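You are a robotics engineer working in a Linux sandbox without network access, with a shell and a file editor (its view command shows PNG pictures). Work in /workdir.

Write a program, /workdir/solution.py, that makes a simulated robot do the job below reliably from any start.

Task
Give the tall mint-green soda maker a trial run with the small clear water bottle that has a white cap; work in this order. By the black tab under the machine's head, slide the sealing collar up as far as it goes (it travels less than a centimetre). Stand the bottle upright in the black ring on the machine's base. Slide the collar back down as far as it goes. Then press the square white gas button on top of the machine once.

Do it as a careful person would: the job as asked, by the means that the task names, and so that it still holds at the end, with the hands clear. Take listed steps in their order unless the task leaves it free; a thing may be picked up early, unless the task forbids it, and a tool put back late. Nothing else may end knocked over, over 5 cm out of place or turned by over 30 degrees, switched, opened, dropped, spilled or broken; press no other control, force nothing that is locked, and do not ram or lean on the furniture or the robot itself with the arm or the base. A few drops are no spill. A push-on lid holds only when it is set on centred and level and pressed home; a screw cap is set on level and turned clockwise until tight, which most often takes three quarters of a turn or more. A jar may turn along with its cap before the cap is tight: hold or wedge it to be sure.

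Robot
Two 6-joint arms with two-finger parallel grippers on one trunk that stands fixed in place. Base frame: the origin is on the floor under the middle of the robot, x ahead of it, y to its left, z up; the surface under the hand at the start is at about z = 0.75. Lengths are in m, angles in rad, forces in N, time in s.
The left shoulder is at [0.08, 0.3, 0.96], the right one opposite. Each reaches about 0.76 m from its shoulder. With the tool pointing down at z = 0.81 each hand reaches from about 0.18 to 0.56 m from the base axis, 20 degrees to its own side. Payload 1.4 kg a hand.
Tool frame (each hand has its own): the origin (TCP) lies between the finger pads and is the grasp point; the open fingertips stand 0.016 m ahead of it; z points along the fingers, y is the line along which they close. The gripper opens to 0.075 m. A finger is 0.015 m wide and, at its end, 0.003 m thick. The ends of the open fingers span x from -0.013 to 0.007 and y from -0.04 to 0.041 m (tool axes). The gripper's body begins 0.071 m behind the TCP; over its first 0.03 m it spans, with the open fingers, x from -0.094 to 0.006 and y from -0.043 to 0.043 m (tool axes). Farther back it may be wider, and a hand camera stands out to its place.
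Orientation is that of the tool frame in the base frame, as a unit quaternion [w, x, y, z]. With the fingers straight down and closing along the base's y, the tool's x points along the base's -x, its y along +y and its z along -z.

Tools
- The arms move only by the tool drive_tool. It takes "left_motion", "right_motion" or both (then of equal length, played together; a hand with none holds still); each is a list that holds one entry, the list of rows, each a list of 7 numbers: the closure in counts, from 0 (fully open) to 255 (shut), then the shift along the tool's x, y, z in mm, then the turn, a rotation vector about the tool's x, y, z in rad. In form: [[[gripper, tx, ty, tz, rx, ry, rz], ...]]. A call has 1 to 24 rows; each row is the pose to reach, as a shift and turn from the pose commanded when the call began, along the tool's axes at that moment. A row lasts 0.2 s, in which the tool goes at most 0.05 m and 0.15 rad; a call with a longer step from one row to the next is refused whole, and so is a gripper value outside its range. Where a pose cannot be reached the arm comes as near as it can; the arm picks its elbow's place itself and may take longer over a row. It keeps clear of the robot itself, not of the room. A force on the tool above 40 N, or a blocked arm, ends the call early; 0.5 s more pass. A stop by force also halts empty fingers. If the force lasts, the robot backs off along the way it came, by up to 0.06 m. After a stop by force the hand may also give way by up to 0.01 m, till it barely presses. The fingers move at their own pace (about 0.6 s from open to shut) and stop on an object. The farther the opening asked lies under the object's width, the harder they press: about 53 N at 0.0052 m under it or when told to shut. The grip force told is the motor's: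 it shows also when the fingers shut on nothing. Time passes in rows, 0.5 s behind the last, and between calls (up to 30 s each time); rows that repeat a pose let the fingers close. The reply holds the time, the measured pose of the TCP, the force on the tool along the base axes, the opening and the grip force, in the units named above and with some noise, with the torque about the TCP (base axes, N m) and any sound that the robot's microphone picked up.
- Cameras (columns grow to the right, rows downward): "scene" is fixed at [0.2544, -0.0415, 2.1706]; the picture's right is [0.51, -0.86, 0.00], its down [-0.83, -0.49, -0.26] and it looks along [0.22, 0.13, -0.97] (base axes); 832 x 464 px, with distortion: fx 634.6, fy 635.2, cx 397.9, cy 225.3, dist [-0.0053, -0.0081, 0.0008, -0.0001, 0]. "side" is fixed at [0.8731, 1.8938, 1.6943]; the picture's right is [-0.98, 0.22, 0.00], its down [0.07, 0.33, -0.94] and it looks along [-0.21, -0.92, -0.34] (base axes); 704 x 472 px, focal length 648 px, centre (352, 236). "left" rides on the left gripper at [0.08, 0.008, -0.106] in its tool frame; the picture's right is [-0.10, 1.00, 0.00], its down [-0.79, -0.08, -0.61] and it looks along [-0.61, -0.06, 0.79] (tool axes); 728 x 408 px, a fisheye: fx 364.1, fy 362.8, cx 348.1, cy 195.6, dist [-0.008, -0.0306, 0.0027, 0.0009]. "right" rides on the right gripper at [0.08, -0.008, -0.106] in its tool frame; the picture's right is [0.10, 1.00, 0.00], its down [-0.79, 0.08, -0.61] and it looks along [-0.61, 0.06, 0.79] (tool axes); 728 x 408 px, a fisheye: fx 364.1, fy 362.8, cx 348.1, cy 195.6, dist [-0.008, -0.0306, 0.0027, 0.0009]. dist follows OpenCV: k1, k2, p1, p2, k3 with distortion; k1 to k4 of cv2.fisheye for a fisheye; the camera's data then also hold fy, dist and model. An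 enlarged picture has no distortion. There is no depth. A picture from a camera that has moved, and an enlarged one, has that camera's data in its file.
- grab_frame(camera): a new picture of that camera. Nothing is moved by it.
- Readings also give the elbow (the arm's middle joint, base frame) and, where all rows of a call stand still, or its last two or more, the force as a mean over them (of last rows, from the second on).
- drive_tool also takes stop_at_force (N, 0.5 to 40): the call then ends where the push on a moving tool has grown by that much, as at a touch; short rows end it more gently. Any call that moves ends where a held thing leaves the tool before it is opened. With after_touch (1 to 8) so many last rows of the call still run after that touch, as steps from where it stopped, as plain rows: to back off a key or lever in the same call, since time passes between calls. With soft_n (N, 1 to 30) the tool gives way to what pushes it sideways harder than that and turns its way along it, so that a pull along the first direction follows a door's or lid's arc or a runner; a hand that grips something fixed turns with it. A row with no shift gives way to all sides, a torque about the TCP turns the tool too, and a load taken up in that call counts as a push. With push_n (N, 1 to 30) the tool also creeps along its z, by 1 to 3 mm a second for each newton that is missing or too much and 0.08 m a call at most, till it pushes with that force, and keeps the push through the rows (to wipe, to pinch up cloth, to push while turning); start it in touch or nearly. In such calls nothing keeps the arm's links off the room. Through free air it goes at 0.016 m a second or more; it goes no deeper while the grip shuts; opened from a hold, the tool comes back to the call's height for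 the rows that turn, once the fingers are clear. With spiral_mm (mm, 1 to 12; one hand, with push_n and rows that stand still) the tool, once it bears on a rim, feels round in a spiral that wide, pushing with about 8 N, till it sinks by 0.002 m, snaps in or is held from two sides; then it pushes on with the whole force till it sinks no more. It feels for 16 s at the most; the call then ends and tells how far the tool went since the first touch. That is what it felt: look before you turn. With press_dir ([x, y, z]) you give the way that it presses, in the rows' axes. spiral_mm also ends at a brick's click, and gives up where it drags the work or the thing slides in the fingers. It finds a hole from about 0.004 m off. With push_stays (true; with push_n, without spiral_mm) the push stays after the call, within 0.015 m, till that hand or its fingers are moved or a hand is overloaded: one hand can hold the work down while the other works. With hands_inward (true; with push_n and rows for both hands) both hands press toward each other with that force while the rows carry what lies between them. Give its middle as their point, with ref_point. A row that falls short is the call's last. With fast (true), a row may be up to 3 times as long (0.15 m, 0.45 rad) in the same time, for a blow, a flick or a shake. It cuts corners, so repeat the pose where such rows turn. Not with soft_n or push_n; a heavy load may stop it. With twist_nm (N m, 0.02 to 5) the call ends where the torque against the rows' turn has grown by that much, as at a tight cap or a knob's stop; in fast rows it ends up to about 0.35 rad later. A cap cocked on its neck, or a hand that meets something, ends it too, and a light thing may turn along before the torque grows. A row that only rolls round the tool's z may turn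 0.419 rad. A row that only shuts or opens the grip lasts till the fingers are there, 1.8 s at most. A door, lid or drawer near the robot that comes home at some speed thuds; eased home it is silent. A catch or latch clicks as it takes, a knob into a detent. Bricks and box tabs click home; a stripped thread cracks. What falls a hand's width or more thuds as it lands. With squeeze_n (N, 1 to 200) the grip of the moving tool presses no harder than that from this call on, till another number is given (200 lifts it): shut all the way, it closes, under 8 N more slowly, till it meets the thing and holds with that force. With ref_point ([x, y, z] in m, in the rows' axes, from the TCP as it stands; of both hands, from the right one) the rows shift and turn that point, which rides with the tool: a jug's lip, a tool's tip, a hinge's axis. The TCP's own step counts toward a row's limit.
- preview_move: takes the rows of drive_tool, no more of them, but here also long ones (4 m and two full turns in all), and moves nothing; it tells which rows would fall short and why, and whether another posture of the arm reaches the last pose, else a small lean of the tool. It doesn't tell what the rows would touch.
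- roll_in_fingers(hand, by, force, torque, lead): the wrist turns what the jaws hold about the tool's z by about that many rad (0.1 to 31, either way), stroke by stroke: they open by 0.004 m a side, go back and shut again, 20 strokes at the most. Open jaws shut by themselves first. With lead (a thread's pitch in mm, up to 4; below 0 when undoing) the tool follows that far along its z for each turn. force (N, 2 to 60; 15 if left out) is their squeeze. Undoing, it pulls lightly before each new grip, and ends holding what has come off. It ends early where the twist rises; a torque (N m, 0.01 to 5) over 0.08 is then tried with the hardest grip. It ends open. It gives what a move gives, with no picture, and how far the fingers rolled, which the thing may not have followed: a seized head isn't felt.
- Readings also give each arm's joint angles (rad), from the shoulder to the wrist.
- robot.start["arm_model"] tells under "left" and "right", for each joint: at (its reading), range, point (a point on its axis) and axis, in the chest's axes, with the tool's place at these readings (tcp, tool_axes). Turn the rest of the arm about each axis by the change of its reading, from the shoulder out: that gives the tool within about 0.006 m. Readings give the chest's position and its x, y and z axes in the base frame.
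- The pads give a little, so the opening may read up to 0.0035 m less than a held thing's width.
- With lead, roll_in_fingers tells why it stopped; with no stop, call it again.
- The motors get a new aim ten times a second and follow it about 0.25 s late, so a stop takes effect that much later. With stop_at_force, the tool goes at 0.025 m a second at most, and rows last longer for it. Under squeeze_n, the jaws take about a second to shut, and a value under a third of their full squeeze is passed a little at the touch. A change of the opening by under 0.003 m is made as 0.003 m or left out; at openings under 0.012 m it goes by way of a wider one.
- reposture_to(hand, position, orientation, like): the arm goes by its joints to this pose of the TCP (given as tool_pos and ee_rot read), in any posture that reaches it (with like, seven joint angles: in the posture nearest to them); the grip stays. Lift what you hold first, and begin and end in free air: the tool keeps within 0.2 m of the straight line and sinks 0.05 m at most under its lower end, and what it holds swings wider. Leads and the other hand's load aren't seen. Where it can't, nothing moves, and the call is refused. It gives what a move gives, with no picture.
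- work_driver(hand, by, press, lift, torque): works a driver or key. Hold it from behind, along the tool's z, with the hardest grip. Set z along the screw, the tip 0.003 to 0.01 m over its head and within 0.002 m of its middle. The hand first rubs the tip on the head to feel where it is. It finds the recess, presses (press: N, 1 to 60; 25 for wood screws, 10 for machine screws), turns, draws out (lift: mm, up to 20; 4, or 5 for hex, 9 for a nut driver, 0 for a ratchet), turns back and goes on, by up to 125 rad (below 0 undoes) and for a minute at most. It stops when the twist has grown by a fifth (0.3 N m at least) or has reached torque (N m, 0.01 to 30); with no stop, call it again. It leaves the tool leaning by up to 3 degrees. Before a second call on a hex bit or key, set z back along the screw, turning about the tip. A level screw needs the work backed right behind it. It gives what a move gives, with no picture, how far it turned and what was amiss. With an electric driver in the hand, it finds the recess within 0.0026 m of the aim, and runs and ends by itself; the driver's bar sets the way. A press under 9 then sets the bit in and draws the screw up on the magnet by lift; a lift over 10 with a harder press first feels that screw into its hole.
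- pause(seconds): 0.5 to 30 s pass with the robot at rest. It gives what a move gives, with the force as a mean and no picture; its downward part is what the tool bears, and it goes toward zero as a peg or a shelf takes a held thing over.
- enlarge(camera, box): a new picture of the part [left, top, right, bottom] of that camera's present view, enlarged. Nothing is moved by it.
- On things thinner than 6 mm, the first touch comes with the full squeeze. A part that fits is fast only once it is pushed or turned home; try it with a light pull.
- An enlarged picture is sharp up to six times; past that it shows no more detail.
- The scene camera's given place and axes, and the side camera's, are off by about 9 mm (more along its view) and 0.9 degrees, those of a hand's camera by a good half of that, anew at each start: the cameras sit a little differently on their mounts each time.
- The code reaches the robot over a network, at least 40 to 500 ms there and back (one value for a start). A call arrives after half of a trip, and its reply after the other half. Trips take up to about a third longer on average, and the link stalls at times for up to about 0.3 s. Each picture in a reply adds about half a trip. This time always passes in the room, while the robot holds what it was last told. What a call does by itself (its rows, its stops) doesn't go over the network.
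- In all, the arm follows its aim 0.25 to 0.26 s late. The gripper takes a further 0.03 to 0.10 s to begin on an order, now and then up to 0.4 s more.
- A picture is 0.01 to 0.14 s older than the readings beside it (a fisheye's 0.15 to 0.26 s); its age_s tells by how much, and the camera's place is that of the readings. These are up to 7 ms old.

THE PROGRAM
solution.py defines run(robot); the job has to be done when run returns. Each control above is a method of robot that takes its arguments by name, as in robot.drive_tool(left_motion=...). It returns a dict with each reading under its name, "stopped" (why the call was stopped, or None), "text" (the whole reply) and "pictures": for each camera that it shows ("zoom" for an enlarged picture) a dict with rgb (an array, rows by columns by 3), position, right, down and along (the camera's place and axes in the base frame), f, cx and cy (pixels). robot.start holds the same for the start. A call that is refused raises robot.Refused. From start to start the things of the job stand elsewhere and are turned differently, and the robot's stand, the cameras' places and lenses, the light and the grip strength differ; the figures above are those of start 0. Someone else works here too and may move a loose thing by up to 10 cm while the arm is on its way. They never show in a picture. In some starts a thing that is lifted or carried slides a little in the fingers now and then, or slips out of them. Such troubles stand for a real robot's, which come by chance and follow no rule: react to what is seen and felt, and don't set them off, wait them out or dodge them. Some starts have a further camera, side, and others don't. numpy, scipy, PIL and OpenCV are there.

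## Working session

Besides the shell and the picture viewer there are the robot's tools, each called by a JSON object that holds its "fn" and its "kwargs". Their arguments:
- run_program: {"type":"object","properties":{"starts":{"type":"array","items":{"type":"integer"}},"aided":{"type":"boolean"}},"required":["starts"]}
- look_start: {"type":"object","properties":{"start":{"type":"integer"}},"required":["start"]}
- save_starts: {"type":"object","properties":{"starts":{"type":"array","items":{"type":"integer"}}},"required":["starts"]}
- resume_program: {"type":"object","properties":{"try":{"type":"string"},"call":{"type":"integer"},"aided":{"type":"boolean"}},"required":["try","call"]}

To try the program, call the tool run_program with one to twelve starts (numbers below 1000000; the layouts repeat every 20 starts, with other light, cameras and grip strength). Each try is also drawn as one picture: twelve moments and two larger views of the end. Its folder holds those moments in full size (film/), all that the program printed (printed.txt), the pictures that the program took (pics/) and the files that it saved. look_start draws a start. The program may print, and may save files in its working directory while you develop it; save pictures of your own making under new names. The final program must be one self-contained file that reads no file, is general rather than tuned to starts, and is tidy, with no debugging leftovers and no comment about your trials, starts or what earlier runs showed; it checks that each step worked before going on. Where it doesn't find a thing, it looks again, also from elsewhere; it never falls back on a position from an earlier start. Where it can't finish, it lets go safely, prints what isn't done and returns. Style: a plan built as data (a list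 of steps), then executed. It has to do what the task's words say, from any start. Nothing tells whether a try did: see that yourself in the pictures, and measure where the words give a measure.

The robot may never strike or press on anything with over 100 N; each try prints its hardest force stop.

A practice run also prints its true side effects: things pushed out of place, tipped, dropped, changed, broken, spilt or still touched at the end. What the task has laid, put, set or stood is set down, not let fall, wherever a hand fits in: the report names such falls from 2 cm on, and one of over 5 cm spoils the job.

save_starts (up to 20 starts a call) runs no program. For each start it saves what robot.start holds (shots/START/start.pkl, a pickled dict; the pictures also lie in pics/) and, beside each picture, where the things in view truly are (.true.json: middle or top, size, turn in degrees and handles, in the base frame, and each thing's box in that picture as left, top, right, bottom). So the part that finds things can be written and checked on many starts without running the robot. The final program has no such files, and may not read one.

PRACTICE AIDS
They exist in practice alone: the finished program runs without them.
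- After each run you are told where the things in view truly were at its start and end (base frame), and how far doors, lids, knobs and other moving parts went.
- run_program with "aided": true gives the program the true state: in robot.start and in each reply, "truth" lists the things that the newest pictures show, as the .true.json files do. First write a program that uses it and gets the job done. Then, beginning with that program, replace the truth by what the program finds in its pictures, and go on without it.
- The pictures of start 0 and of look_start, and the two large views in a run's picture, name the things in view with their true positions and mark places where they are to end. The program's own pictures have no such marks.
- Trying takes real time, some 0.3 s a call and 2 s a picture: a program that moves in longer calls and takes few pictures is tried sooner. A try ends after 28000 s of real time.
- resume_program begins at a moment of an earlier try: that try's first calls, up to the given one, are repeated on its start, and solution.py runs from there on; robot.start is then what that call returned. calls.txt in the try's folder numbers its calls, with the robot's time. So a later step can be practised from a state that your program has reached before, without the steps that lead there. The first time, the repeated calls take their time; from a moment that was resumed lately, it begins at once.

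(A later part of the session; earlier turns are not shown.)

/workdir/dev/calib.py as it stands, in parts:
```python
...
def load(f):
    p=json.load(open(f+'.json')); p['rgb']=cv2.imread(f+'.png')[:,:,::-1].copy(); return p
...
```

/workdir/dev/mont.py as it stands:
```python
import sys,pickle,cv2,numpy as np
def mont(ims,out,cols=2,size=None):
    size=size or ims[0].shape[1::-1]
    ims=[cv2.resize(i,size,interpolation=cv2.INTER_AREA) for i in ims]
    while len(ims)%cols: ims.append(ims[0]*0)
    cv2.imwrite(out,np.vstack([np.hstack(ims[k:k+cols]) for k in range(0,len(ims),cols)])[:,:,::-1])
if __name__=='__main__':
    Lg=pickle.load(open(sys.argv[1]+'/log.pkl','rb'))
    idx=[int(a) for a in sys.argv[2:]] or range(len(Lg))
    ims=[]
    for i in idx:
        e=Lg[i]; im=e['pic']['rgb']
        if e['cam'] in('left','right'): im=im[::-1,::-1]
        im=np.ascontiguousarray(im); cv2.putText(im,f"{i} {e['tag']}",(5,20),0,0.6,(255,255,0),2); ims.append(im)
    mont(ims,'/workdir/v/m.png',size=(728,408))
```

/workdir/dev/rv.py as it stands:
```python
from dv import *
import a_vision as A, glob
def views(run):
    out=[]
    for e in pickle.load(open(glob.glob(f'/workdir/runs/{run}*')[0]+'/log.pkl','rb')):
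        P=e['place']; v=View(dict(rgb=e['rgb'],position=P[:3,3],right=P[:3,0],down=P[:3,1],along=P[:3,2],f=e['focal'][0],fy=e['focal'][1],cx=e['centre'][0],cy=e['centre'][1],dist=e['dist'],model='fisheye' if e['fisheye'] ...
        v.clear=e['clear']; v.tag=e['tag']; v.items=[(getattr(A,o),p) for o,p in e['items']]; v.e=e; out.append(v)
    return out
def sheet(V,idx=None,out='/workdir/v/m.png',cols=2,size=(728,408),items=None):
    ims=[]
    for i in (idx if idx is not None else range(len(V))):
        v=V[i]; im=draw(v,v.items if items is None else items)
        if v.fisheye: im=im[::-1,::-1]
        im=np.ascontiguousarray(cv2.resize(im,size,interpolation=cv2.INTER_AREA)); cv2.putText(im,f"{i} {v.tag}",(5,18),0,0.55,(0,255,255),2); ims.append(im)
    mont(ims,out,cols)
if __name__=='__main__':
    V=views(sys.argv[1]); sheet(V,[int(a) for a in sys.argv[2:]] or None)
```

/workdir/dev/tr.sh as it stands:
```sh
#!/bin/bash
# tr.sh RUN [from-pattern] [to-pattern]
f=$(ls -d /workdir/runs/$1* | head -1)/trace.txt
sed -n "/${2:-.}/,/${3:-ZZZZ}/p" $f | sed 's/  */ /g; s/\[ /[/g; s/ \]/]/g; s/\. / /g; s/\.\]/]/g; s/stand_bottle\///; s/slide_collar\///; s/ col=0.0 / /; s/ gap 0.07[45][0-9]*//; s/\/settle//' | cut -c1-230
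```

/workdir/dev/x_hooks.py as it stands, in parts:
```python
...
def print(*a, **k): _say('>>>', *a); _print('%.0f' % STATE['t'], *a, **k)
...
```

```bash
cd /workdir/dev; ./tr.sh 013_start3 "find_bottle" "face_tab" | cut -c1-210 | head -90
```

```text
#84 96 r find_bottle travel [-318.7 -421.4 277.3] miss [-2 -1 1.3] 0.2 drag [4 7 0 -7 1 6] F [-2 2 -2] B=[123 -186 -14]/0
 view 8 r find_bottle/locate machine share 0.85 hits 162 
 correct [-8.8 -1.2 4.9] [1.2 0.6 -1.5] -> err [-1.4 1 -0.8 1.2 -1.2 -0.1] [-0.6 -14 -0.7]
 found bottle [123.1 -184.8 -14] B=[123 -186 -14]/0
#88 103 r take_bottle travel [23.9 -220.7 129.8] miss [-2.6 -3.3 3.1] 0.5 drag [6 19 -20 -2 12 7] F [-5 -2 1] B=[123 -186 -14]/0
 view 9 r take_bottle/sight_bottle machine share 0.38 hits 54 
 view 9 r take_bottle/sight_bottle machine share 0.41 hits 61 
 view 9 r take_bottle/sight_bottle bottle share 0.65 hits 38 mid [122.3 -189.4 -15.9] foot [120.1 -189.7 -15.9] lean 1.3 B=[123 -186 -14]/0
 correct [0.2 3.4 -0.4] [0.2 -1.3 0.5] -> err [-1.3 1.6 -1.3 -0.1 -1.6 -0.4] [-2.5 -13.6 -4.1]
#91 106 r take_bottle nudge [64.7 -202.2 99.1] miss [0.4 2.4 2.3] 0.9 drag [1 19 -20 17 4 4] F [-6 -1 2] B=[123 -186 -14]/0
#93 108 r take_bottle nudge [59.9 -204.7 87.4] miss [-4.4 -0 -9.3] 1.4 drag [-5 -14 -2 11 -8 1] F [4 2 -2] B=[123 -186 -14]/0
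#95 109 r take_bottle nudge [63 -204.4 95.5] miss [-1.4 0.2 -1.2] 0.4 drag [-5 -13 -16 -5 -1 0] F [1 1 -2] B=[123 -186 -14]/0
 view 10 r take_bottle/sight_bottle machine share 0.38 hits 38 
 view 10 r take_bottle/sight_bottle machine share 0.46 hits 65 
 correct [-9.2 -2.8 0.8] [0 1.8 -1.6] -> err [-1.2 1.1 -1.2 1.9 0.1 0.4] [-10.5 -12.8 0.7]
 view 10 r take_bottle/sight_bottle bottle share 0.53 hits 38 mid [114.1 -194.1 -15.1] foot [114.1 -194.4 -15.1] lean 0.1 B=[123 -186 -14]/0
#98 112 r take_bottle nudge [81.9 -204.8 99.2] miss [-0 0.1 2.5] 0.4 drag [-4 17 -23 12 -6 -5] F [-7 -3 2] B=[123 -186 -14]/0
#100 114 r take_bottle nudge [82.2 -204.5 99] miss [0.3 0.4 2.3] 0.4 drag [-6 20 -24 17 -11 -8] F [-5 -1 2] B=[123 -186 -14]/0
#102 115 r take_bottle nudge [81.9 -204.5 96.9] miss [-0 0.5 0.2] 0.3 drag [-6 20 -21 12 -8 -5] F [-3 -0 1] B=[123 -186 -14]/0
#104 117 r take_bottle nudge [122.1 -193.8 96.4] miss [0.3 -2.2 -0.3] 0.4 drag [-3 22 -26 12 6 0] F [-1 -1 0] B=[123 -186 -14]/0
#106 119 r take_bottle nudge [122.2 -190.8 98.6] miss [0.5 0.8 1.9] 0.3 drag [2 20 -17 9 4 0] F [-1 -1 2] B=[123 -186 -14]/0
#108 120 r take_bottle nudge [120.2 -191.5 90.9] miss [-1.5 0.1 -5.8] 0.6 drag [2 -18 6 -9 -2 3] F [8 3 -3] B=[123 -186 -14]/0
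#110 122 r take_bottle nudge [122.2 -190.1 99.9] miss [0.5 1.4 3.2] 0.5 drag [0 -18 -5 -4 4 0] F [-12 -5 1] B=[123 -186 -14]/0
#112 124 r take_bottle nudge [121 -191.7 94.2] miss [-0.7 -0.1 -2.5] 0.3 drag [0 -18 3 4 3 -3] F [-2 -1 -1] B=[123 -186 -14]/0
#114 125 r take_bottle nudge [121.6 -192 96.6] miss [-0.1 -0.4 -0.1] 0.4 drag [1 -17 -2 -4 6 1] F [-2 -1 -1] B=[123 -186 -14]/0
#116 128 r take_bottle grip [121.2 -191.2 97.3] F [1 -0 0] gap 0.0581 B=[123 -186 -14]/0
#118 130 r stand_bottle push [122.4 -189.4 101.8] load 5.0 rise 4.5 F [-4 -1 -4] gap 0.0581 B=[124 -186 -12]/0
#120 132 r settle nudge [120.7 -191.1 114.8] miss [-0.5 0 -12.5] 1.0 drag [-2 -39 39 -5 -3 2] F [11 4 -8] gap 0.0581 B=[121 -187 -0]/1
#122 134 r settle nudge [118.9 -191.9 121.3] miss [-2.3 -0.8 -6] 0.9 drag [-2 -33 16 -5 -3 1] F [2 0 -7] gap 0.0581 B=[120 -187 6]/1
#124 136 r settle nudge [123.3 -190.2 130.3] miss [2.1 0.9 3] 1.1 drag [-2 13 -1 9 -3 3] F [-14 -5 -3] gap 0.0581 B=[125 -186 17]/1
#126 140 r stand_bottle travel [-85.8 -94.6 117.5] miss [1.5 -1.9 -9.8] 1.4 drag [2 -17 8 -13 -7 -4] F [8 4 -9] gap 0.0581 B=[-86 -99 3]/1
#128 142 r bring_to nudge [-86.4 -93.8 128.8] miss [0.8 -1 1.5] 0.5 drag [3 -16 6 -5 -11 -3] F [4 2 -8] gap 0.0581 B=[-86 -98 14]/0
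 view 11 l bring_to/watch_bottle/locate machine share 0.87 hits 165 
 correct [0.1 0.1 -0.1] [-0 0 -0] -> err [0 0.1 0.2 -2.5 2 0.9] [-9 -13.2 1.7]
 view 11 l bring_to/watch_bottle/locate bottle share 0.68 hits 70 mid [-86.1 -102.7 13.5] foot [-85.2 -103.4 13.5] lean 0.6 B=[-86 -98 14]/0
#131 144 r bring_to nudge [-90.8 -90.7 131.4] miss [1.5 -0.8 0] 0.3 drag [5 -19 9 -2 4 5] F [6 3 -8] gap 0.0581 B=[-91 -95 17]/1
 view 12 l bring_to/watch_bottle/locate machine share 0.86 hits 164 
 correct [-0 0 0] [0 -0 0] -> err [0 0.1 0.2 -2.5 2 1] [-9.1 -13.2 1.7]
 view 12 l bring_to/watch_bottle/locate bottle share 0.66 hits 66 mid [-91.1 -98.8 16.5] foot [-90.6 -99.3 16.5] lean 0.4 B=[-91 -95 17]/1
#134 146 l turn_watch travel [-73 149.7 142.4] miss [1.2 2.3 -7.6] 0.7 drag [7 -21 8 1 9 6] F [6 2 1] B=[-91 -95 17]/1
#136 150 r bring_to nudge [-1.1 7.2 134.2] miss [-1.5 -0.9 3.2] 0.5 drag [4 30 -36 27 2 5] F [-10 -8 -3] gap 0.0581 B=[3 5 19]/1
#138 152 r bring_to nudge [-0.2 8.3 131.4] miss [-0.5 0.2 0.4] 0.3 drag [3 33 -44 37 -1 4] F [-7 -6 -4] gap 0.0581 B=[4 6 16]/1
 view 13 l bring_to/watch_bottle/locate machine share 0.76 hits 111 
 correct [0.1 -0.8 0.9] [-0.3 0.1 0.3] -> err [0.1 0 0.2 -2.6 1.8 1.5] [-9.4 -12.5 1.7]
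 view 13 l bring_to/watch_bottle/locate bottle share 0.55 hits 53 mid [4.5 8 14.5] foot [7.9 4.6 14.6] lean 2.8 B=[4 6 16]/1
#141 154 r bring_to nudge [-7.2 -0.6 126.7] miss [-3.1 -0.3 -6.3] 0.2 drag [-6 -21 0 0 -6 6] F [8 6 -8] gap 0.0581 B=[-7 0 10]/3
#143 156 r bring_to nudge [-4.8 -0.9 131.3] miss [-0.8 -0.5 -1.7] 0.3 drag [-6 21 -23 13 -9 6] F [-4 -3 -5] gap 0.0581 B=[-4 0 16]/3
#145 157 r bring_to nudge [-3.7 -1.1 132.8] miss [0.3 -0.7 -0.2] 0.1 drag [-4 21 -23 12 -5 5] F [-15 -9 -2] gap 0.0581 B=[-3 0 18]/4
 view 14 l bring_to/watch_bottle/locate machine share 0.82 hits 120 
 correct [-0.2 -0.3 0.3] [0.2 -0.1 -0] -> err [0.1 0 0.2 -2.6 1.9 1.4] [-9.6 -13 1.9]
 view 14 l bring_to/watch_bottle/locate bottle share 0.54 hits 53 mid [-2.9 1.5 15.5] foot [-1.4 -3.5 15.6] lean 3.0 B=[-3 0 18]/4
#148 159 r bring_to nudge [0.2 -3.2 136.9] miss [0.9 0.2 3.7] 0.6 drag [-4 22 -18 -8 -2 11] F [-9 -5 -2] gap 0.0581 B=[1 -2 21]/6
#150 161 r bring_to nudge [-4.4 -6.2 120.2] miss [-3.8 -2.7 -13] 1.4 drag [-3 22 -20 21 6 4] F [-3 -1 -3] gap 0.0581 B=[-4 -5 5]/7
#152 163 r bring_to nudge [0.1 -4.5 131] miss [0.7 -1.1 -2.2] 0.5 drag [-2 20 -18 15 -1 -3] F [-7 -5 -4] gap 0.0581 B=[1 -3 16]/6
#154 165 r bring_to nudge [0.8 -3.6 136.9] miss [1.4 -0.2 3.7] 0.5 drag [-2 -15 -12 -12 -4 4] F [-4 -2 -6] gap 0.0581 B=[2 -2 20]/6
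#156 166 r bring_to nudge [-0 -3.4 134.8] miss [0.6 -0 1.6] 0.3 drag [0 -16 15 -9 -1 2] F [8 6 -6] gap 0.0581 B=[1 -2 18]/6
 view 15 l bring_to/watch_bottle/locate machine share 0.84 hits 112 
 correct [0.1 0.2 -0.2] [-0.2 0.1 0.1] -> err [0.1 0 0.2 -2.6 1.8 1.6] [-9.3 -12.7 1.8]
 view 15 l bring_to/watch_bottle/locate bottle share 0.58 hits 57 mid [2.1 -2.4 15.2] foot [2 -1.5 15.2] lean 0.5 B=[1 -2 18]/6
#159 169 r settle nudge [-2.5 -0.6 127.1] miss [-0.4 0.2 2.5] 0.4 drag [4 18 9 -2 5 -5] F [-0 -1 -3] gap 0.0581 B=[1 -2 12]/6
#161 170 r settle nudge [-1.4 -0.8 123.6] miss [0.7 -0 -1] 0.3 drag [6 11 -1 8 10 -3] F [3 2 -5] gap 0.0581 B=[1 -2 8]/6
#163 173 r stand_bottle push [-4.3 -1.2 113.5] load -1.5 rise -10.2 F [6 5 -0] gap 0.0581 B=[-1 -3 2]/6
 view 16 l watch_bottle/locate machine share 0.80 hits 118 
 correct [-0.4 -0.2 0.2] [0.2 -0.2 -0.1] -> err [0.1 -0 0.2 -2.6 1.9 1.4] [-10 -13.1 1.8]
 view 16 l watch_bottle/locate bottle share 0.57 hits 64 mid [-2.9 2 0.2] foot [-3.1 -1.4 0.3] lean 2.0 B=[-1 -3 2]/6
#166 175 r leave push [-4.6 -1.4 114] load 0.0 rise 0.6 F [4 2 -1] gap 0.0581 B=[-1 -3 2]/6
#168 177 r leave grip [-5.4 -0.9 113.6] F [0 1 -0] B=[-6 4 -0]/1
#170 180 r leave nudge [-53 -51.3 107.3] miss [-1.7 1.8 -6.1] 0.6 drag [-8 -21 7 -8 -11 -3] F [6 4 -3] B=[-7 4 -0]/0
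#172 182 r leave nudge [-92.9 -97.8 144.2] miss [-1.2 -0.2 0.7] 0.1 drag [-9 -15 1 -10 -12 -3] F [4 3 -2] B=[-7 4 -0]/0
#174 186 r leave travel [-317.6 -418.8 273.9] miss [-0.9 1.5 -2.1] 0.6 drag [-3 -3 -4 -2 3 -1] F [-1 1 -2] B=[-7 4 -0]/0
 view 17 l watch_bottle/locate machine share 0.83 hits 122 
 correct [-0.2 0.1 0] [0 -0 0] -> err [0.1 -0 0.2 -2.7 1.9 1.4] [-10.3 -13.1 1.7]
 view 17 l watch_bottle/locate bottle share 0.59 hits 66 mid [-7.1 4 -0.4] foot [-7.7 4.2 -0.4] lean 0.4 B=[-7 4 -0]/0
>>> Done: stand the bottle in the ring
#177 192 r face_tab travel [-160.5 -43 273.3] miss [-0.5 -3 3.3] 0.3 drag [3 17 -15 -1 7 -2] F [-1 -4 1] B=[-7 4 -0]/0
```

```bash
cd /workdir/dev && cat dv.py && python3 rv.py 013_start3 9 10 13 15 && python3 - <<'E'
import pickle
L=pickle.load(open('/workdir/runs/013_start3/log.pkl','rb'))
print(L[15]['truth'].keys()); print(L[15]['truth']['spring water bottle'])
E
```

```text
import sys,pickle,json,time
sys.path.insert(0,'/workdir/dev')
from a_vision import *
from mont import mont
np.set_printoptions(precision=4,suppress=True,linewidth=200)
def start(i): return pickle.load(open(f'/workdir/shots/{i}/start.pkl','rb'))
def truth(i): return {x['name']:x for x in json.load(open(f'/workdir/shots/{i}/pics/000_scene.true.json'))['things']}
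def tool(r,side):
    q=list(r[side+'_ee_rot']); T=np.eye(4); T[:3,:3]=Rotation.from_quat(q[1:]+q[:1]).as_matrix(); T[:3,3]=r[side+'_tool_pos']; return T
def draw(view,items,k=1,shade=False):
    im=view.rgb.copy()
    if shade: im[view.clear==0]=im[view.clear==0]//2+np.array([0,0,80],np.uint8)
    im=cv2.resize(im,None,fx=k,fy=k,interpolation=cv2.INTER_CUBIC)
    for outline,pose in items:
        e=outline(carry(inverse(pose),view.eye)); px,n=view.trace(e,pose); ok=view.shows(px); off,w=nearest_edges(view,px,n,e.kind,2.5)
        for u,g,o in zip(px[ok],w[ok],off[ok]): cv2.circle(im,tuple(np.round((u*k+(k-1)/2)*16).astype(int)),17,(255,255,0) if g>0 and abs(o)<1.5 else (255,0,0),-1,cv2.LINE_AA,4)
    return im
dict_keys(['soda maker sealing collar', 'spring water bottle', 'soda maker stand', 'soda maker gas button', 'red napkin', 'soda maker', 'chewable vitamin tablet', 'little tablet dish', 'sunday pill box lid', 'saturday pill box lid', 'friday pill box lid', 'radio volume knob', 'radio tuning knob', 'radio', 'thursday pill box lid'])
{'name': 'spring water bottle', 'centre': [0.651, 0.128, 0.882], 'size': [0.062, 0.062, 0.2], 'yaw': -102.0, 'tilt': 6, 'foot_top_z': [0.778, 0.986]}
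```

View /workdir/v/m.png

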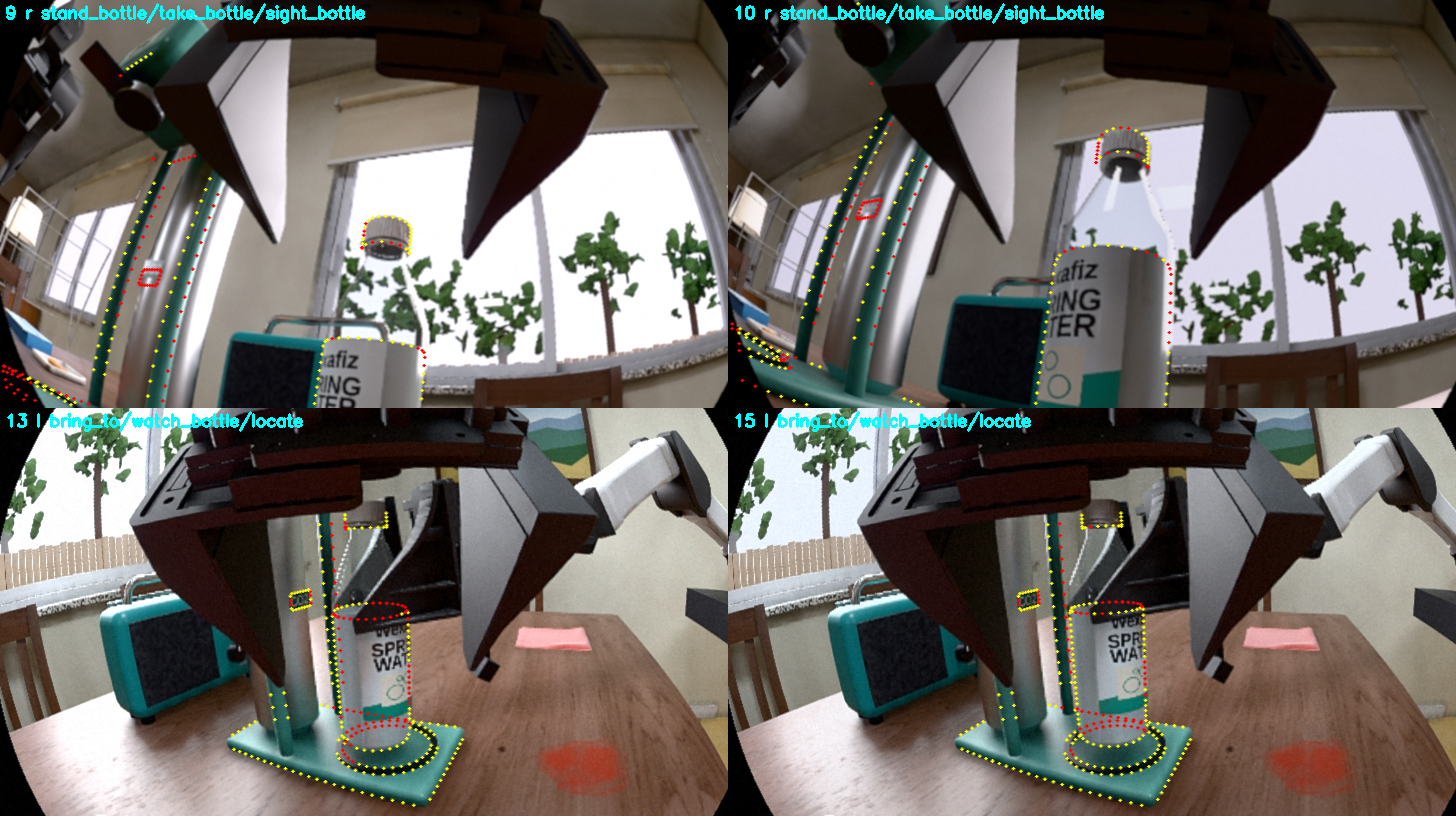

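```bash
cd /workdir/dev && ./tr.sh 013_start13 "find_bottle" | cut -c1-330 | tail -32; echo; ./tr.sh 012_start13 "take_bottle grip" | cut -c1-260 | tail -30; ls ../runs/013_start13; cat ../runs/013_start13/printed.txt | tail
```

```text
#80 81 r find_bottle travel [-212.1 -334.1 276.2] miss [0.8 -2.3 0.2] 0.4 drag [5 -2 3 0 -3 6] F [-2 2 -3] B=[-21 -209 -14]/0
 view 8 r find_bottle/locate machine share 0.89 hits 158 
 correct [-7.5 -0.3 7.7] [1.6 2.9 -1.8] -> err [-1.5 2.2 -1.1 0.2 -1.9 -6.2] [-8.9 3.3 6.4]
 found bottle [-19.3 -207.3 -14] B=[-21 -209 -14]/0
#84 86 r take_bottle travel [-106.9 -255.7 112.7] miss [3 -1.5 1.7] 0.6 drag [2 1 9 -7 -3 7] F [1 -1 3] B=[-21 -209 -14]/0
 view 9 r take_bottle/sight_bottle machine share 0.72 hits 135 
 correct [-0.1 -1.5 -0.4] [1 0 -0] -> err [-1.4 2.2 -1.2 -0.1 -2.1 -5.1] [-9.4 -0.1 4.1]
 view 9 r take_bottle/sight_bottle bottle share 0.47 hits 32 mid [-23.4 -216.1 -15] foot [-23.5 -216 -15] lean 0.1 B=[-21 -209 -14]/0
#87 88 r take_bottle nudge [-76.9 -244.2 83.3] miss [1.5 0.4 2.3] 0.3 drag [2 14 0 -23 0 2] F [-2 -1 3] B=[-21 -209 -14]/0
 view 10 r take_bottle/sight_bottle machine share 0.70 hits 89 
 correct [-0.3 -0.7 0] [0.1 -0.1 -0] -> err [-1.4 2.2 -1.2 -0.3 -2.1 -5] [-9.7 -0.7 3.9]
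 view 10 r take_bottle/sight_bottle bottle share 0.51 hits 40 mid [-23.2 -215.9 -16.5] foot [-23.1 -216.1 -16.5] lean 0.2 B=[-21 -209 -14]/0
#90 90 r take_bottle nudge [-55.3 -231.1 77.6] miss [-1.9 0.4 -3.4] 0.8 drag [4 8 -4 8 7 2] F [-3 -1 1] B=[-21 -209 -14]/0
#92 91 r take_bottle nudge [-53 -231.8 79.3] miss [0.4 -0.3 -1.7] 0.4 drag [3 -10 0 -20 3 2] F [-1 -0 -2] B=[-21 -209 -14]/0
#94 93 r take_bottle nudge [-17.5 -211.5 79.4] miss [-1.4 0.7 -1.6] 0.8 drag [0 12 -1 -5 0 3] F [-4 -2 4] B=[-21 -209 -14]/0
#96 94 r take_bottle nudge [-15.6 -212.6 79.5] miss [0.5 -0.4 -1.5] 0.2 drag [-1 8 3 -12 -1 4] F [-2 0 1] B=[-21 -209 -14]/0
#98 97 r take_bottle grip [-15.6 -212.6 79.4] F [-3 -0 2] gap 0.0587 B=[-21 -209 -14]/0
#100 99 r stand_bottle push [-14.8 -211.5 81.5] load 5.0 rise 2.1 F [0 0 -3] gap 0.0587 B=[-21 -209 -14]/0
#102 100 r settle nudge [-14.7 -214.1 108.5] miss [0.9 -1.5 -0.9] 0.2 drag [0 -13 1 17 -3 -1] F [2 0 -8] gap 0.0587 B=[-22 -209 12]/0
 !! drive_tool ['stopped in row 7 (right hand): the held thing left the tool; the commanded pose is now the measured one']
#106 105 r stand_bottle travel [-36 -138.7 152.5] miss [49.5 -46.1 43.1] 12.6 drag [0 0 0 0 -1 1] F [1 1 0] gap 0.0306 B=[-56 -156 -12]/6
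>>> Trouble: stand the bottle in the ring: the right arm was stopped on its way (stopped in row 7 (right hand): the held thing left the tool; the commanded pose is now the measured one)

#96 94 r take_bottle grip [-7.6 -208.3 81.8] F [-3 -0 2] gap 0.0579 M=[0.55 0.03 0.764] B=[-22 -207 -14]/0
#98 96 r stand_bottle push [-6.4 -209.5 83.5] load 3.3 rise 1.7 F [-0 1 -4] gap 0.0579 M=[0.55 0.03 0.764] B=[-22 -207 -14]/0
#100 98 r settle nudge [-13.1 -209.4 94.9] miss [-5.5 -1 -16.9] 2.8 drag [2 -27 -10 -15 3 0] F [1 -0 -8] gap 0.0579 M=[0.55 0.03 0.764] B=[-28 -209 -3]/3
#102 99 r settle nudge [-8.3 -209 107.3] miss [-0.7 -0.7 -4.5] 1.1 drag [-2 -32 -4 -36 -6 1] F [-0 1 -8] gap 0.0579 M=[0.55 0.03 0.764] B=[-24 -208 9]/1
#104 100 r settle nudge [-7.2 -209.1 111.8] miss [0.4 -0.8 0] 0.3 drag [1 -29 9 -48 -1 2] F [3 1 -9] gap 0.0579 M=[0.55 0.03 0.764] B=[-23 -207 13]/0
#106 103 r stand_bottle travel [-100.7 -117 96.5] miss [-3.6 -3.3 -15.3] 3.1 drag [1 -20 0 -33 -7 -6] F [3 0 -6] gap 0.0574 M=[0.55 0.03 0.764] B=[-112 -123 -7]/1
#108 105 r bring_to nudge [-97.6 -113.8 109.6] miss [-0.5 -0.1 -2.2] 0.4 drag [-2 -24 -2 -32 -15 -3] F [2 0 -9] gap 0.0574 M=[0.55 0.03 0.764] B=[-109 -120 5]/3
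 view 12 l bring_to/watch_bottle/locate machine share 0.87 hits 144 
 correct [0.1 -0.1 -0.1] [-0 0 0] -> err [-4.8 1.9 2.7] [0.4 -2.1 0.3]
 view 12 l bring_to/watch_bottle/locate bottle share 0.55 hits 18 mid [-103.6 -104.8 13.1] foot [-106.5 -106.6 13.2] lean 1.9 M=[0.55 0.03 0.764] B=[-109 -120 5]/3
#111 106 r bring_to nudge [-94.9 -112.7 99.7] miss [-5.4 -1.5 -12.8] 1.8 drag [-3 -5 -15 -33 -12 0] F [-2 -0 -4] gap 0.0574 M=[0.55 0.03 0.764] B=[-106 -118 -5]/3
#113 108 r bring_to nudge [-87.5 -112.2 108] miss [2 -1.1 -4.5] 0.8 drag [-2 -26 -9 -30 0 0] F [-1 1 -9] gap 0.0574 M=[0.55 0.03 0.764] B=[-100 -117 3]/5
#115 109 r bring_to nudge [-95.1 -114 103.5] miss [-5.7 -2.8 -9] 2.8 drag [-4 -16 0 -27 -13 -2] F [3 1 -8] gap 0.0574 M=[0.55 0.03 0.764] B=[-107 -120 -1]/2
#117 110 r bring_to nudge [-93.6 -112.6 103.8] miss [-4.1 -1.4 -8.7] 1.5 drag [-5 5 -13 -37 -12 -2] F [-2 0 -3] gap 0.0574 M=[0.55 0.03 0.764] B=[-105 -118 -1]/4
#119 112 r bring_to nudge [-90.4 -111.8 108.3] miss [-0.9 -0.6 -4.2] 0.5 drag [-4 -19 -15 -33 -11 -2] F [-3 -0 -7] gap 0.0574 M=[0.55 0.03 0.764] B=[-102 -116 3]/5
#121 113 r bring_to nudge [-93.3 -112.7 101.7] miss [-3.8 -1.5 -10.8] 2.9 drag [-4 -22 -11 -29 -7 -1] F [0 0 -9] gap 0.0574 M=[0.55 0.03 0.764] B=[-105 -118 -3]/2
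>>> Trouble: stand the bottle in the ring: the right hand doesn't get to its place
calls.txt
film
film.png
log.pkl
pics
printed.txt
solution.py
trace.txt
0 Done: find the soda maker
75 Done: slide the collar up
105 Trouble: stand the bottle in the ring: the right arm was stopped on its way (stopped in row 7 (right hand): the held thing left the tool; the commanded pose is now the measured one)
```

```bash
cd /workdir/dev && ./tr.sh 013_start5 "Done: stand" | cut -c1-260; echo; ./tr.sh 013_start2 "Done: slide the collar down" | cut -c1-230; ./tr.sh 013_start3 "Done: slide the collar down" | cut -c1-230
```

```text
>>> Done: stand the bottle in the ring
#161 156 r face_tab travel [-161.4 -43.7 271.2] miss [-1.4 -3.7 1.2] 0.4 drag [0 16 -14 -8 1 -11] F [-0 -3 0] B=[-5 -2 -0]/0
 view 18 r face_tab/locate machine share 0.76 hits 159 
 correct [-0.5 -0.3 -0.4] [-1.2 -0 0.5] -> err [-0.2 0.3 0.1 2.3 0.3 0.4] [10.9 0.7 -1.7]
#165 159 r face_tab travel [-118.2 4.8 243.1] miss [-3.5 -0.9 4.1] 0.6 drag [-5 21 -25 10 4 1] F [-2 -5 2] B=[-5 -2 -0]/0
 view 19 r face_tab/locate machine share 0.72 hits 144 
 correct [-1.9 2.5 -0.5] [-0.1 -0.4 0.3] -> err [-0.2 0.6 -0.1 0.7 -0.1 -1.1] [7.8 2 -4.1]
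 collar 7.1 B=[-5 -2 -0]/0
#168 163 r slide_collar grip [-120 7.3 242.7] F [-3 -5 2] gap 0.034 B=[-5 -2 -0]/0
#170 165 r settle nudge [-99.7 3.7 247.3] miss [0.1 -0.5 1.2] 0.5 drag [-5 21 -23 14 -6 2] F [-5 -9 1] gap 0.034 B=[-5 -2 -0]/0
#172 166 r settle nudge [-66.4 4.9 245.8] miss [-6.4 4.9 -0.3] 0.6 drag [-19 19 -20 14 -13 4] F [-6 -6 1] gap 0.034 B=[-5 -2 -0]/0
#174 168 r settle nudge [-59.3 0.8 241.1] miss [0.7 0.7 -5] 1.5 drag [-17 -11 -10 28 7 15] F [-4 -5 -0] gap 0.034 B=[-5 -2 -0]/0
#176 169 r settle nudge [-59.7 -0.3 240.8] miss [0.3 -0.3 -5.3] 1.0 drag [-17 8 -19 17 10 10] F [-6 -8 0] gap 0.034 B=[-5 -2 -0]/0
#178 171 r settle nudge [-59.6 -0.5 242.8] miss [0.4 -0.5 -3.3] 1.2 drag [-16 -12 -23 -21 11 0] F [-3 -1 -3] gap 0.034 B=[-5 -2 -0]/0
#180 178 r slide_collar grip [-59.7 0.2 246.2] F [-2 0 -1] gap 0.0204 B=[-5 -2 -0]/0
>>> Trouble: slide the collar down: the fingers missed the tab

>>> Done: slide the collar down
#220 227 l press_button travel [-64.3 93 379.5] miss [-2.8 1.6 1.5] 0.7 drag [4 13 -19 15 7 4] F [-6 0 -3] col=7.5 B=[-3 -1 -0]/0
 view 21 l press_button/locate machine share 0.75 hits 190 
 correct [0.4 -4.8 2.2] [-0.2 0.3 0.2] -> err [0.6 0.3 0.2 0.5 -0.3 0.6] [24.3 -1.7 3.9]
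#223 232 l press_button grip [-62.1 87.8 383.2] F [-1 -0 1] gap 0.0 col=7.5 B=[-3 -1 -0]/0
#225 234 l press_button nudge [-18.5 36.6 370.6] miss [-0.2 0.4 2.6] 0.4 drag [4 15 -16 19 6 -2] F [-7 0 -3] gap 0.0 col=7.5 B=[-3 -1 -0]/0
 view 22 l press_button/locate machine share 0.59 hits 128 
 view 22 l press_button/locate machine share 0.59 hits 128 
 correct [-0.2 -0.1 -0.2] [-0 0 -0.2] -> err [0.6 0.3 0.2 0.6 -0.4 0.5] [24.6 -1.7 3.9]
#228 238 l press_button nudge [0.3 12.2 358.5] miss [0.1 -0.4 0.5] 0.4 drag [4 7 0 6 12 4] F [-9 1 -3] gap 0.0 col=7.5 B=[-3 -1 -0]/0
#230 240 l press_button nudge [3.5 11.9 334.4] miss [3.4 -0.8 -3.6] 0.3 drag [3 -22 19 -7 6 3] F [7 -1 1] gap 0.0 col=7.5 B=[-3 -1 -0]/0
#232 241 l press_button/push_till_click push [3.4 12.4 330.8] load -3.0 rise -3.6 F [-1 1 2] gap 0.0 col=7.5 btn=1.5 B=[-3 -1 -0]/0
 !! drive_tool ['heard: click']
#234 243 l press_button/push_till_click push [3.4 12.6 328.3] load -5.0 rise -6.1 F [2 1 5] gap 0.0 col=7.5 btn=3.3 B=[-3 -1 -0]/0
#236 245 l press_button/push_till_click push [4 12.7 327.8] load -7.0 rise -6.6 F [4 1 8] gap 0.0 col=7.5 btn=3.1 B=[-3 -1 -0]/0
#238 247 l leave push [4 12.2 333.4] load 0.0 rise 5.6 F [-0 0 0] gap 0.0 col=7.5 btn=0.2 B=[-3 -1 -0]/0
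#240 249 l leave nudge [0.4 12.7 366.9] miss [0.3 0.1 -1.1] 0.6 drag [0 14 -8 12 -10 -8] F [-2 1 -1] gap 0.0 col=7.5 B=[-3 -1 -0]/0
#242 252 l leave travel [-104.8 154.4 376.9] miss [5.9 -0.2 -1.1] 0.6 drag [-4 -20 26 -8 -11 -6] F [5 1 2] gap 0.0 col=7.5 B=[-3 -1 -0]/0
#244 254 l leave grip [-104.7 153.7 376.8] F [1 -0 -1] col=7.5 B=[-3 -1 -0]/0
>>> Done: press the gas button
>>> Done: slide the collar down
#219 241 l press_button travel [-62.7 91.7 379.1] miss [-1.3 0.3 1.1] 0.7 drag [1 6 -9 11 6 4] F [-6 -0 -4] col=7.5 B=[-8 4 -0]/0
 view 21 l press_button/locate machine share 0.73 hits 168 
 correct [4.6 -4.8 0.1] [0 1 0] -> err [0.3 0.8 0 -2.3 2.2 1.3] [-8.3 -16.6 9.4]
#222 246 l press_button grip [-57.1 87.1 380] F [0 0 0] gap 0.0 col=7.5 B=[-8 4 -0]/0
#224 248 l press_button nudge [-17.9 36.5 367.6] miss [0.4 0.2 -0.4] 0.5 drag [4 -2 14 -28 10 6] F [-7 -0 -3] gap 0.0 col=7.5 B=[-8 4 -0]/0
 view 22 l press_button/locate machine share 0.60 hits 130 
 view 22 l press_button/locate machine share 0.60 hits 130 
 correct [-1.5 1 -0.1] [-0.3 0.1 0] -> err [0.4 0.9 -0.1 -2.6 2.2 1.8] [-10.2 -14.9 8.4]
#227 251 l press_button nudge [-1.9 10.8 362.9] miss [-2.1 -1.7 4.9] 0.5 drag [1 15 -8 6 2 -1] F [-7 -0 -2] gap 0.0 col=7.5 B=[-8 4 -0]/0
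#229 253 l press_button nudge [1.3 12.7 354.5] miss [1.1 0 -3.5] 0.2 drag [-2 7 10 -12 -3 -1] F [-5 -0 -1] gap 0.0 col=7.5 B=[-8 4 -0]/0
#231 254 l press_button nudge [1.7 11.8 334.7] miss [1.5 -0.8 -3.3] 0.2 drag [-3 -16 9 0 -2 -2] F [7 -0 2] gap 0.0 col=7.5 B=[-8 4 -0]/0
#233 256 l press_button/push_till_click push [1.5 12.3 330] load -3.0 rise -4.5 F [-4 -0 0] gap 0.0 col=7.5 btn=1.6 B=[-8 4 -0]/0
 !! drive_tool ['heard: click']
#235 258 l press_button/push_till_click push [1.5 11.8 328.3] load -5.0 rise -6.2 F [5 0 5] gap 0.0 col=7.5 btn=2.8 B=[-8 4 -0]/0
#237 260 l press_button/push_till_click push [1.7 12.7 327.6] load -7.0 rise -6.9 F [-1 0 6] gap 0.0 col=7.5 btn=2.6 B=[-8 4 -0]/0
#239 263 l leave push [2.4 12 332.1] load 0.0 rise 4.4 F [3 0 1] gap 0.0 col=7.5 B=[-8 4 -0]/0
#241 265 l leave nudge [-2.4 14 371.7] miss [-2.5 1.4 3.7] 0.4 drag [-5 1189 -621 1079 -13 -38] F [-1 -0 0] gap 0.0 col=7.5 B=[-8 4 -0]/0
#243 267 l leave travel [-106 152.9 373.1] miss [4.6 -1.6 -4.9] 0.2 drag [-7 -11 -6 29 -9 -14] F [4 2 1] gap 0.0 col=7.5 B=[-8 4 -0]/0
#245 270 l leave grip [-105.6 152.8 372.9] F [1 1 1] col=7.5 B=[-8 4 -0]/0
>>> Done: press the gas button
```

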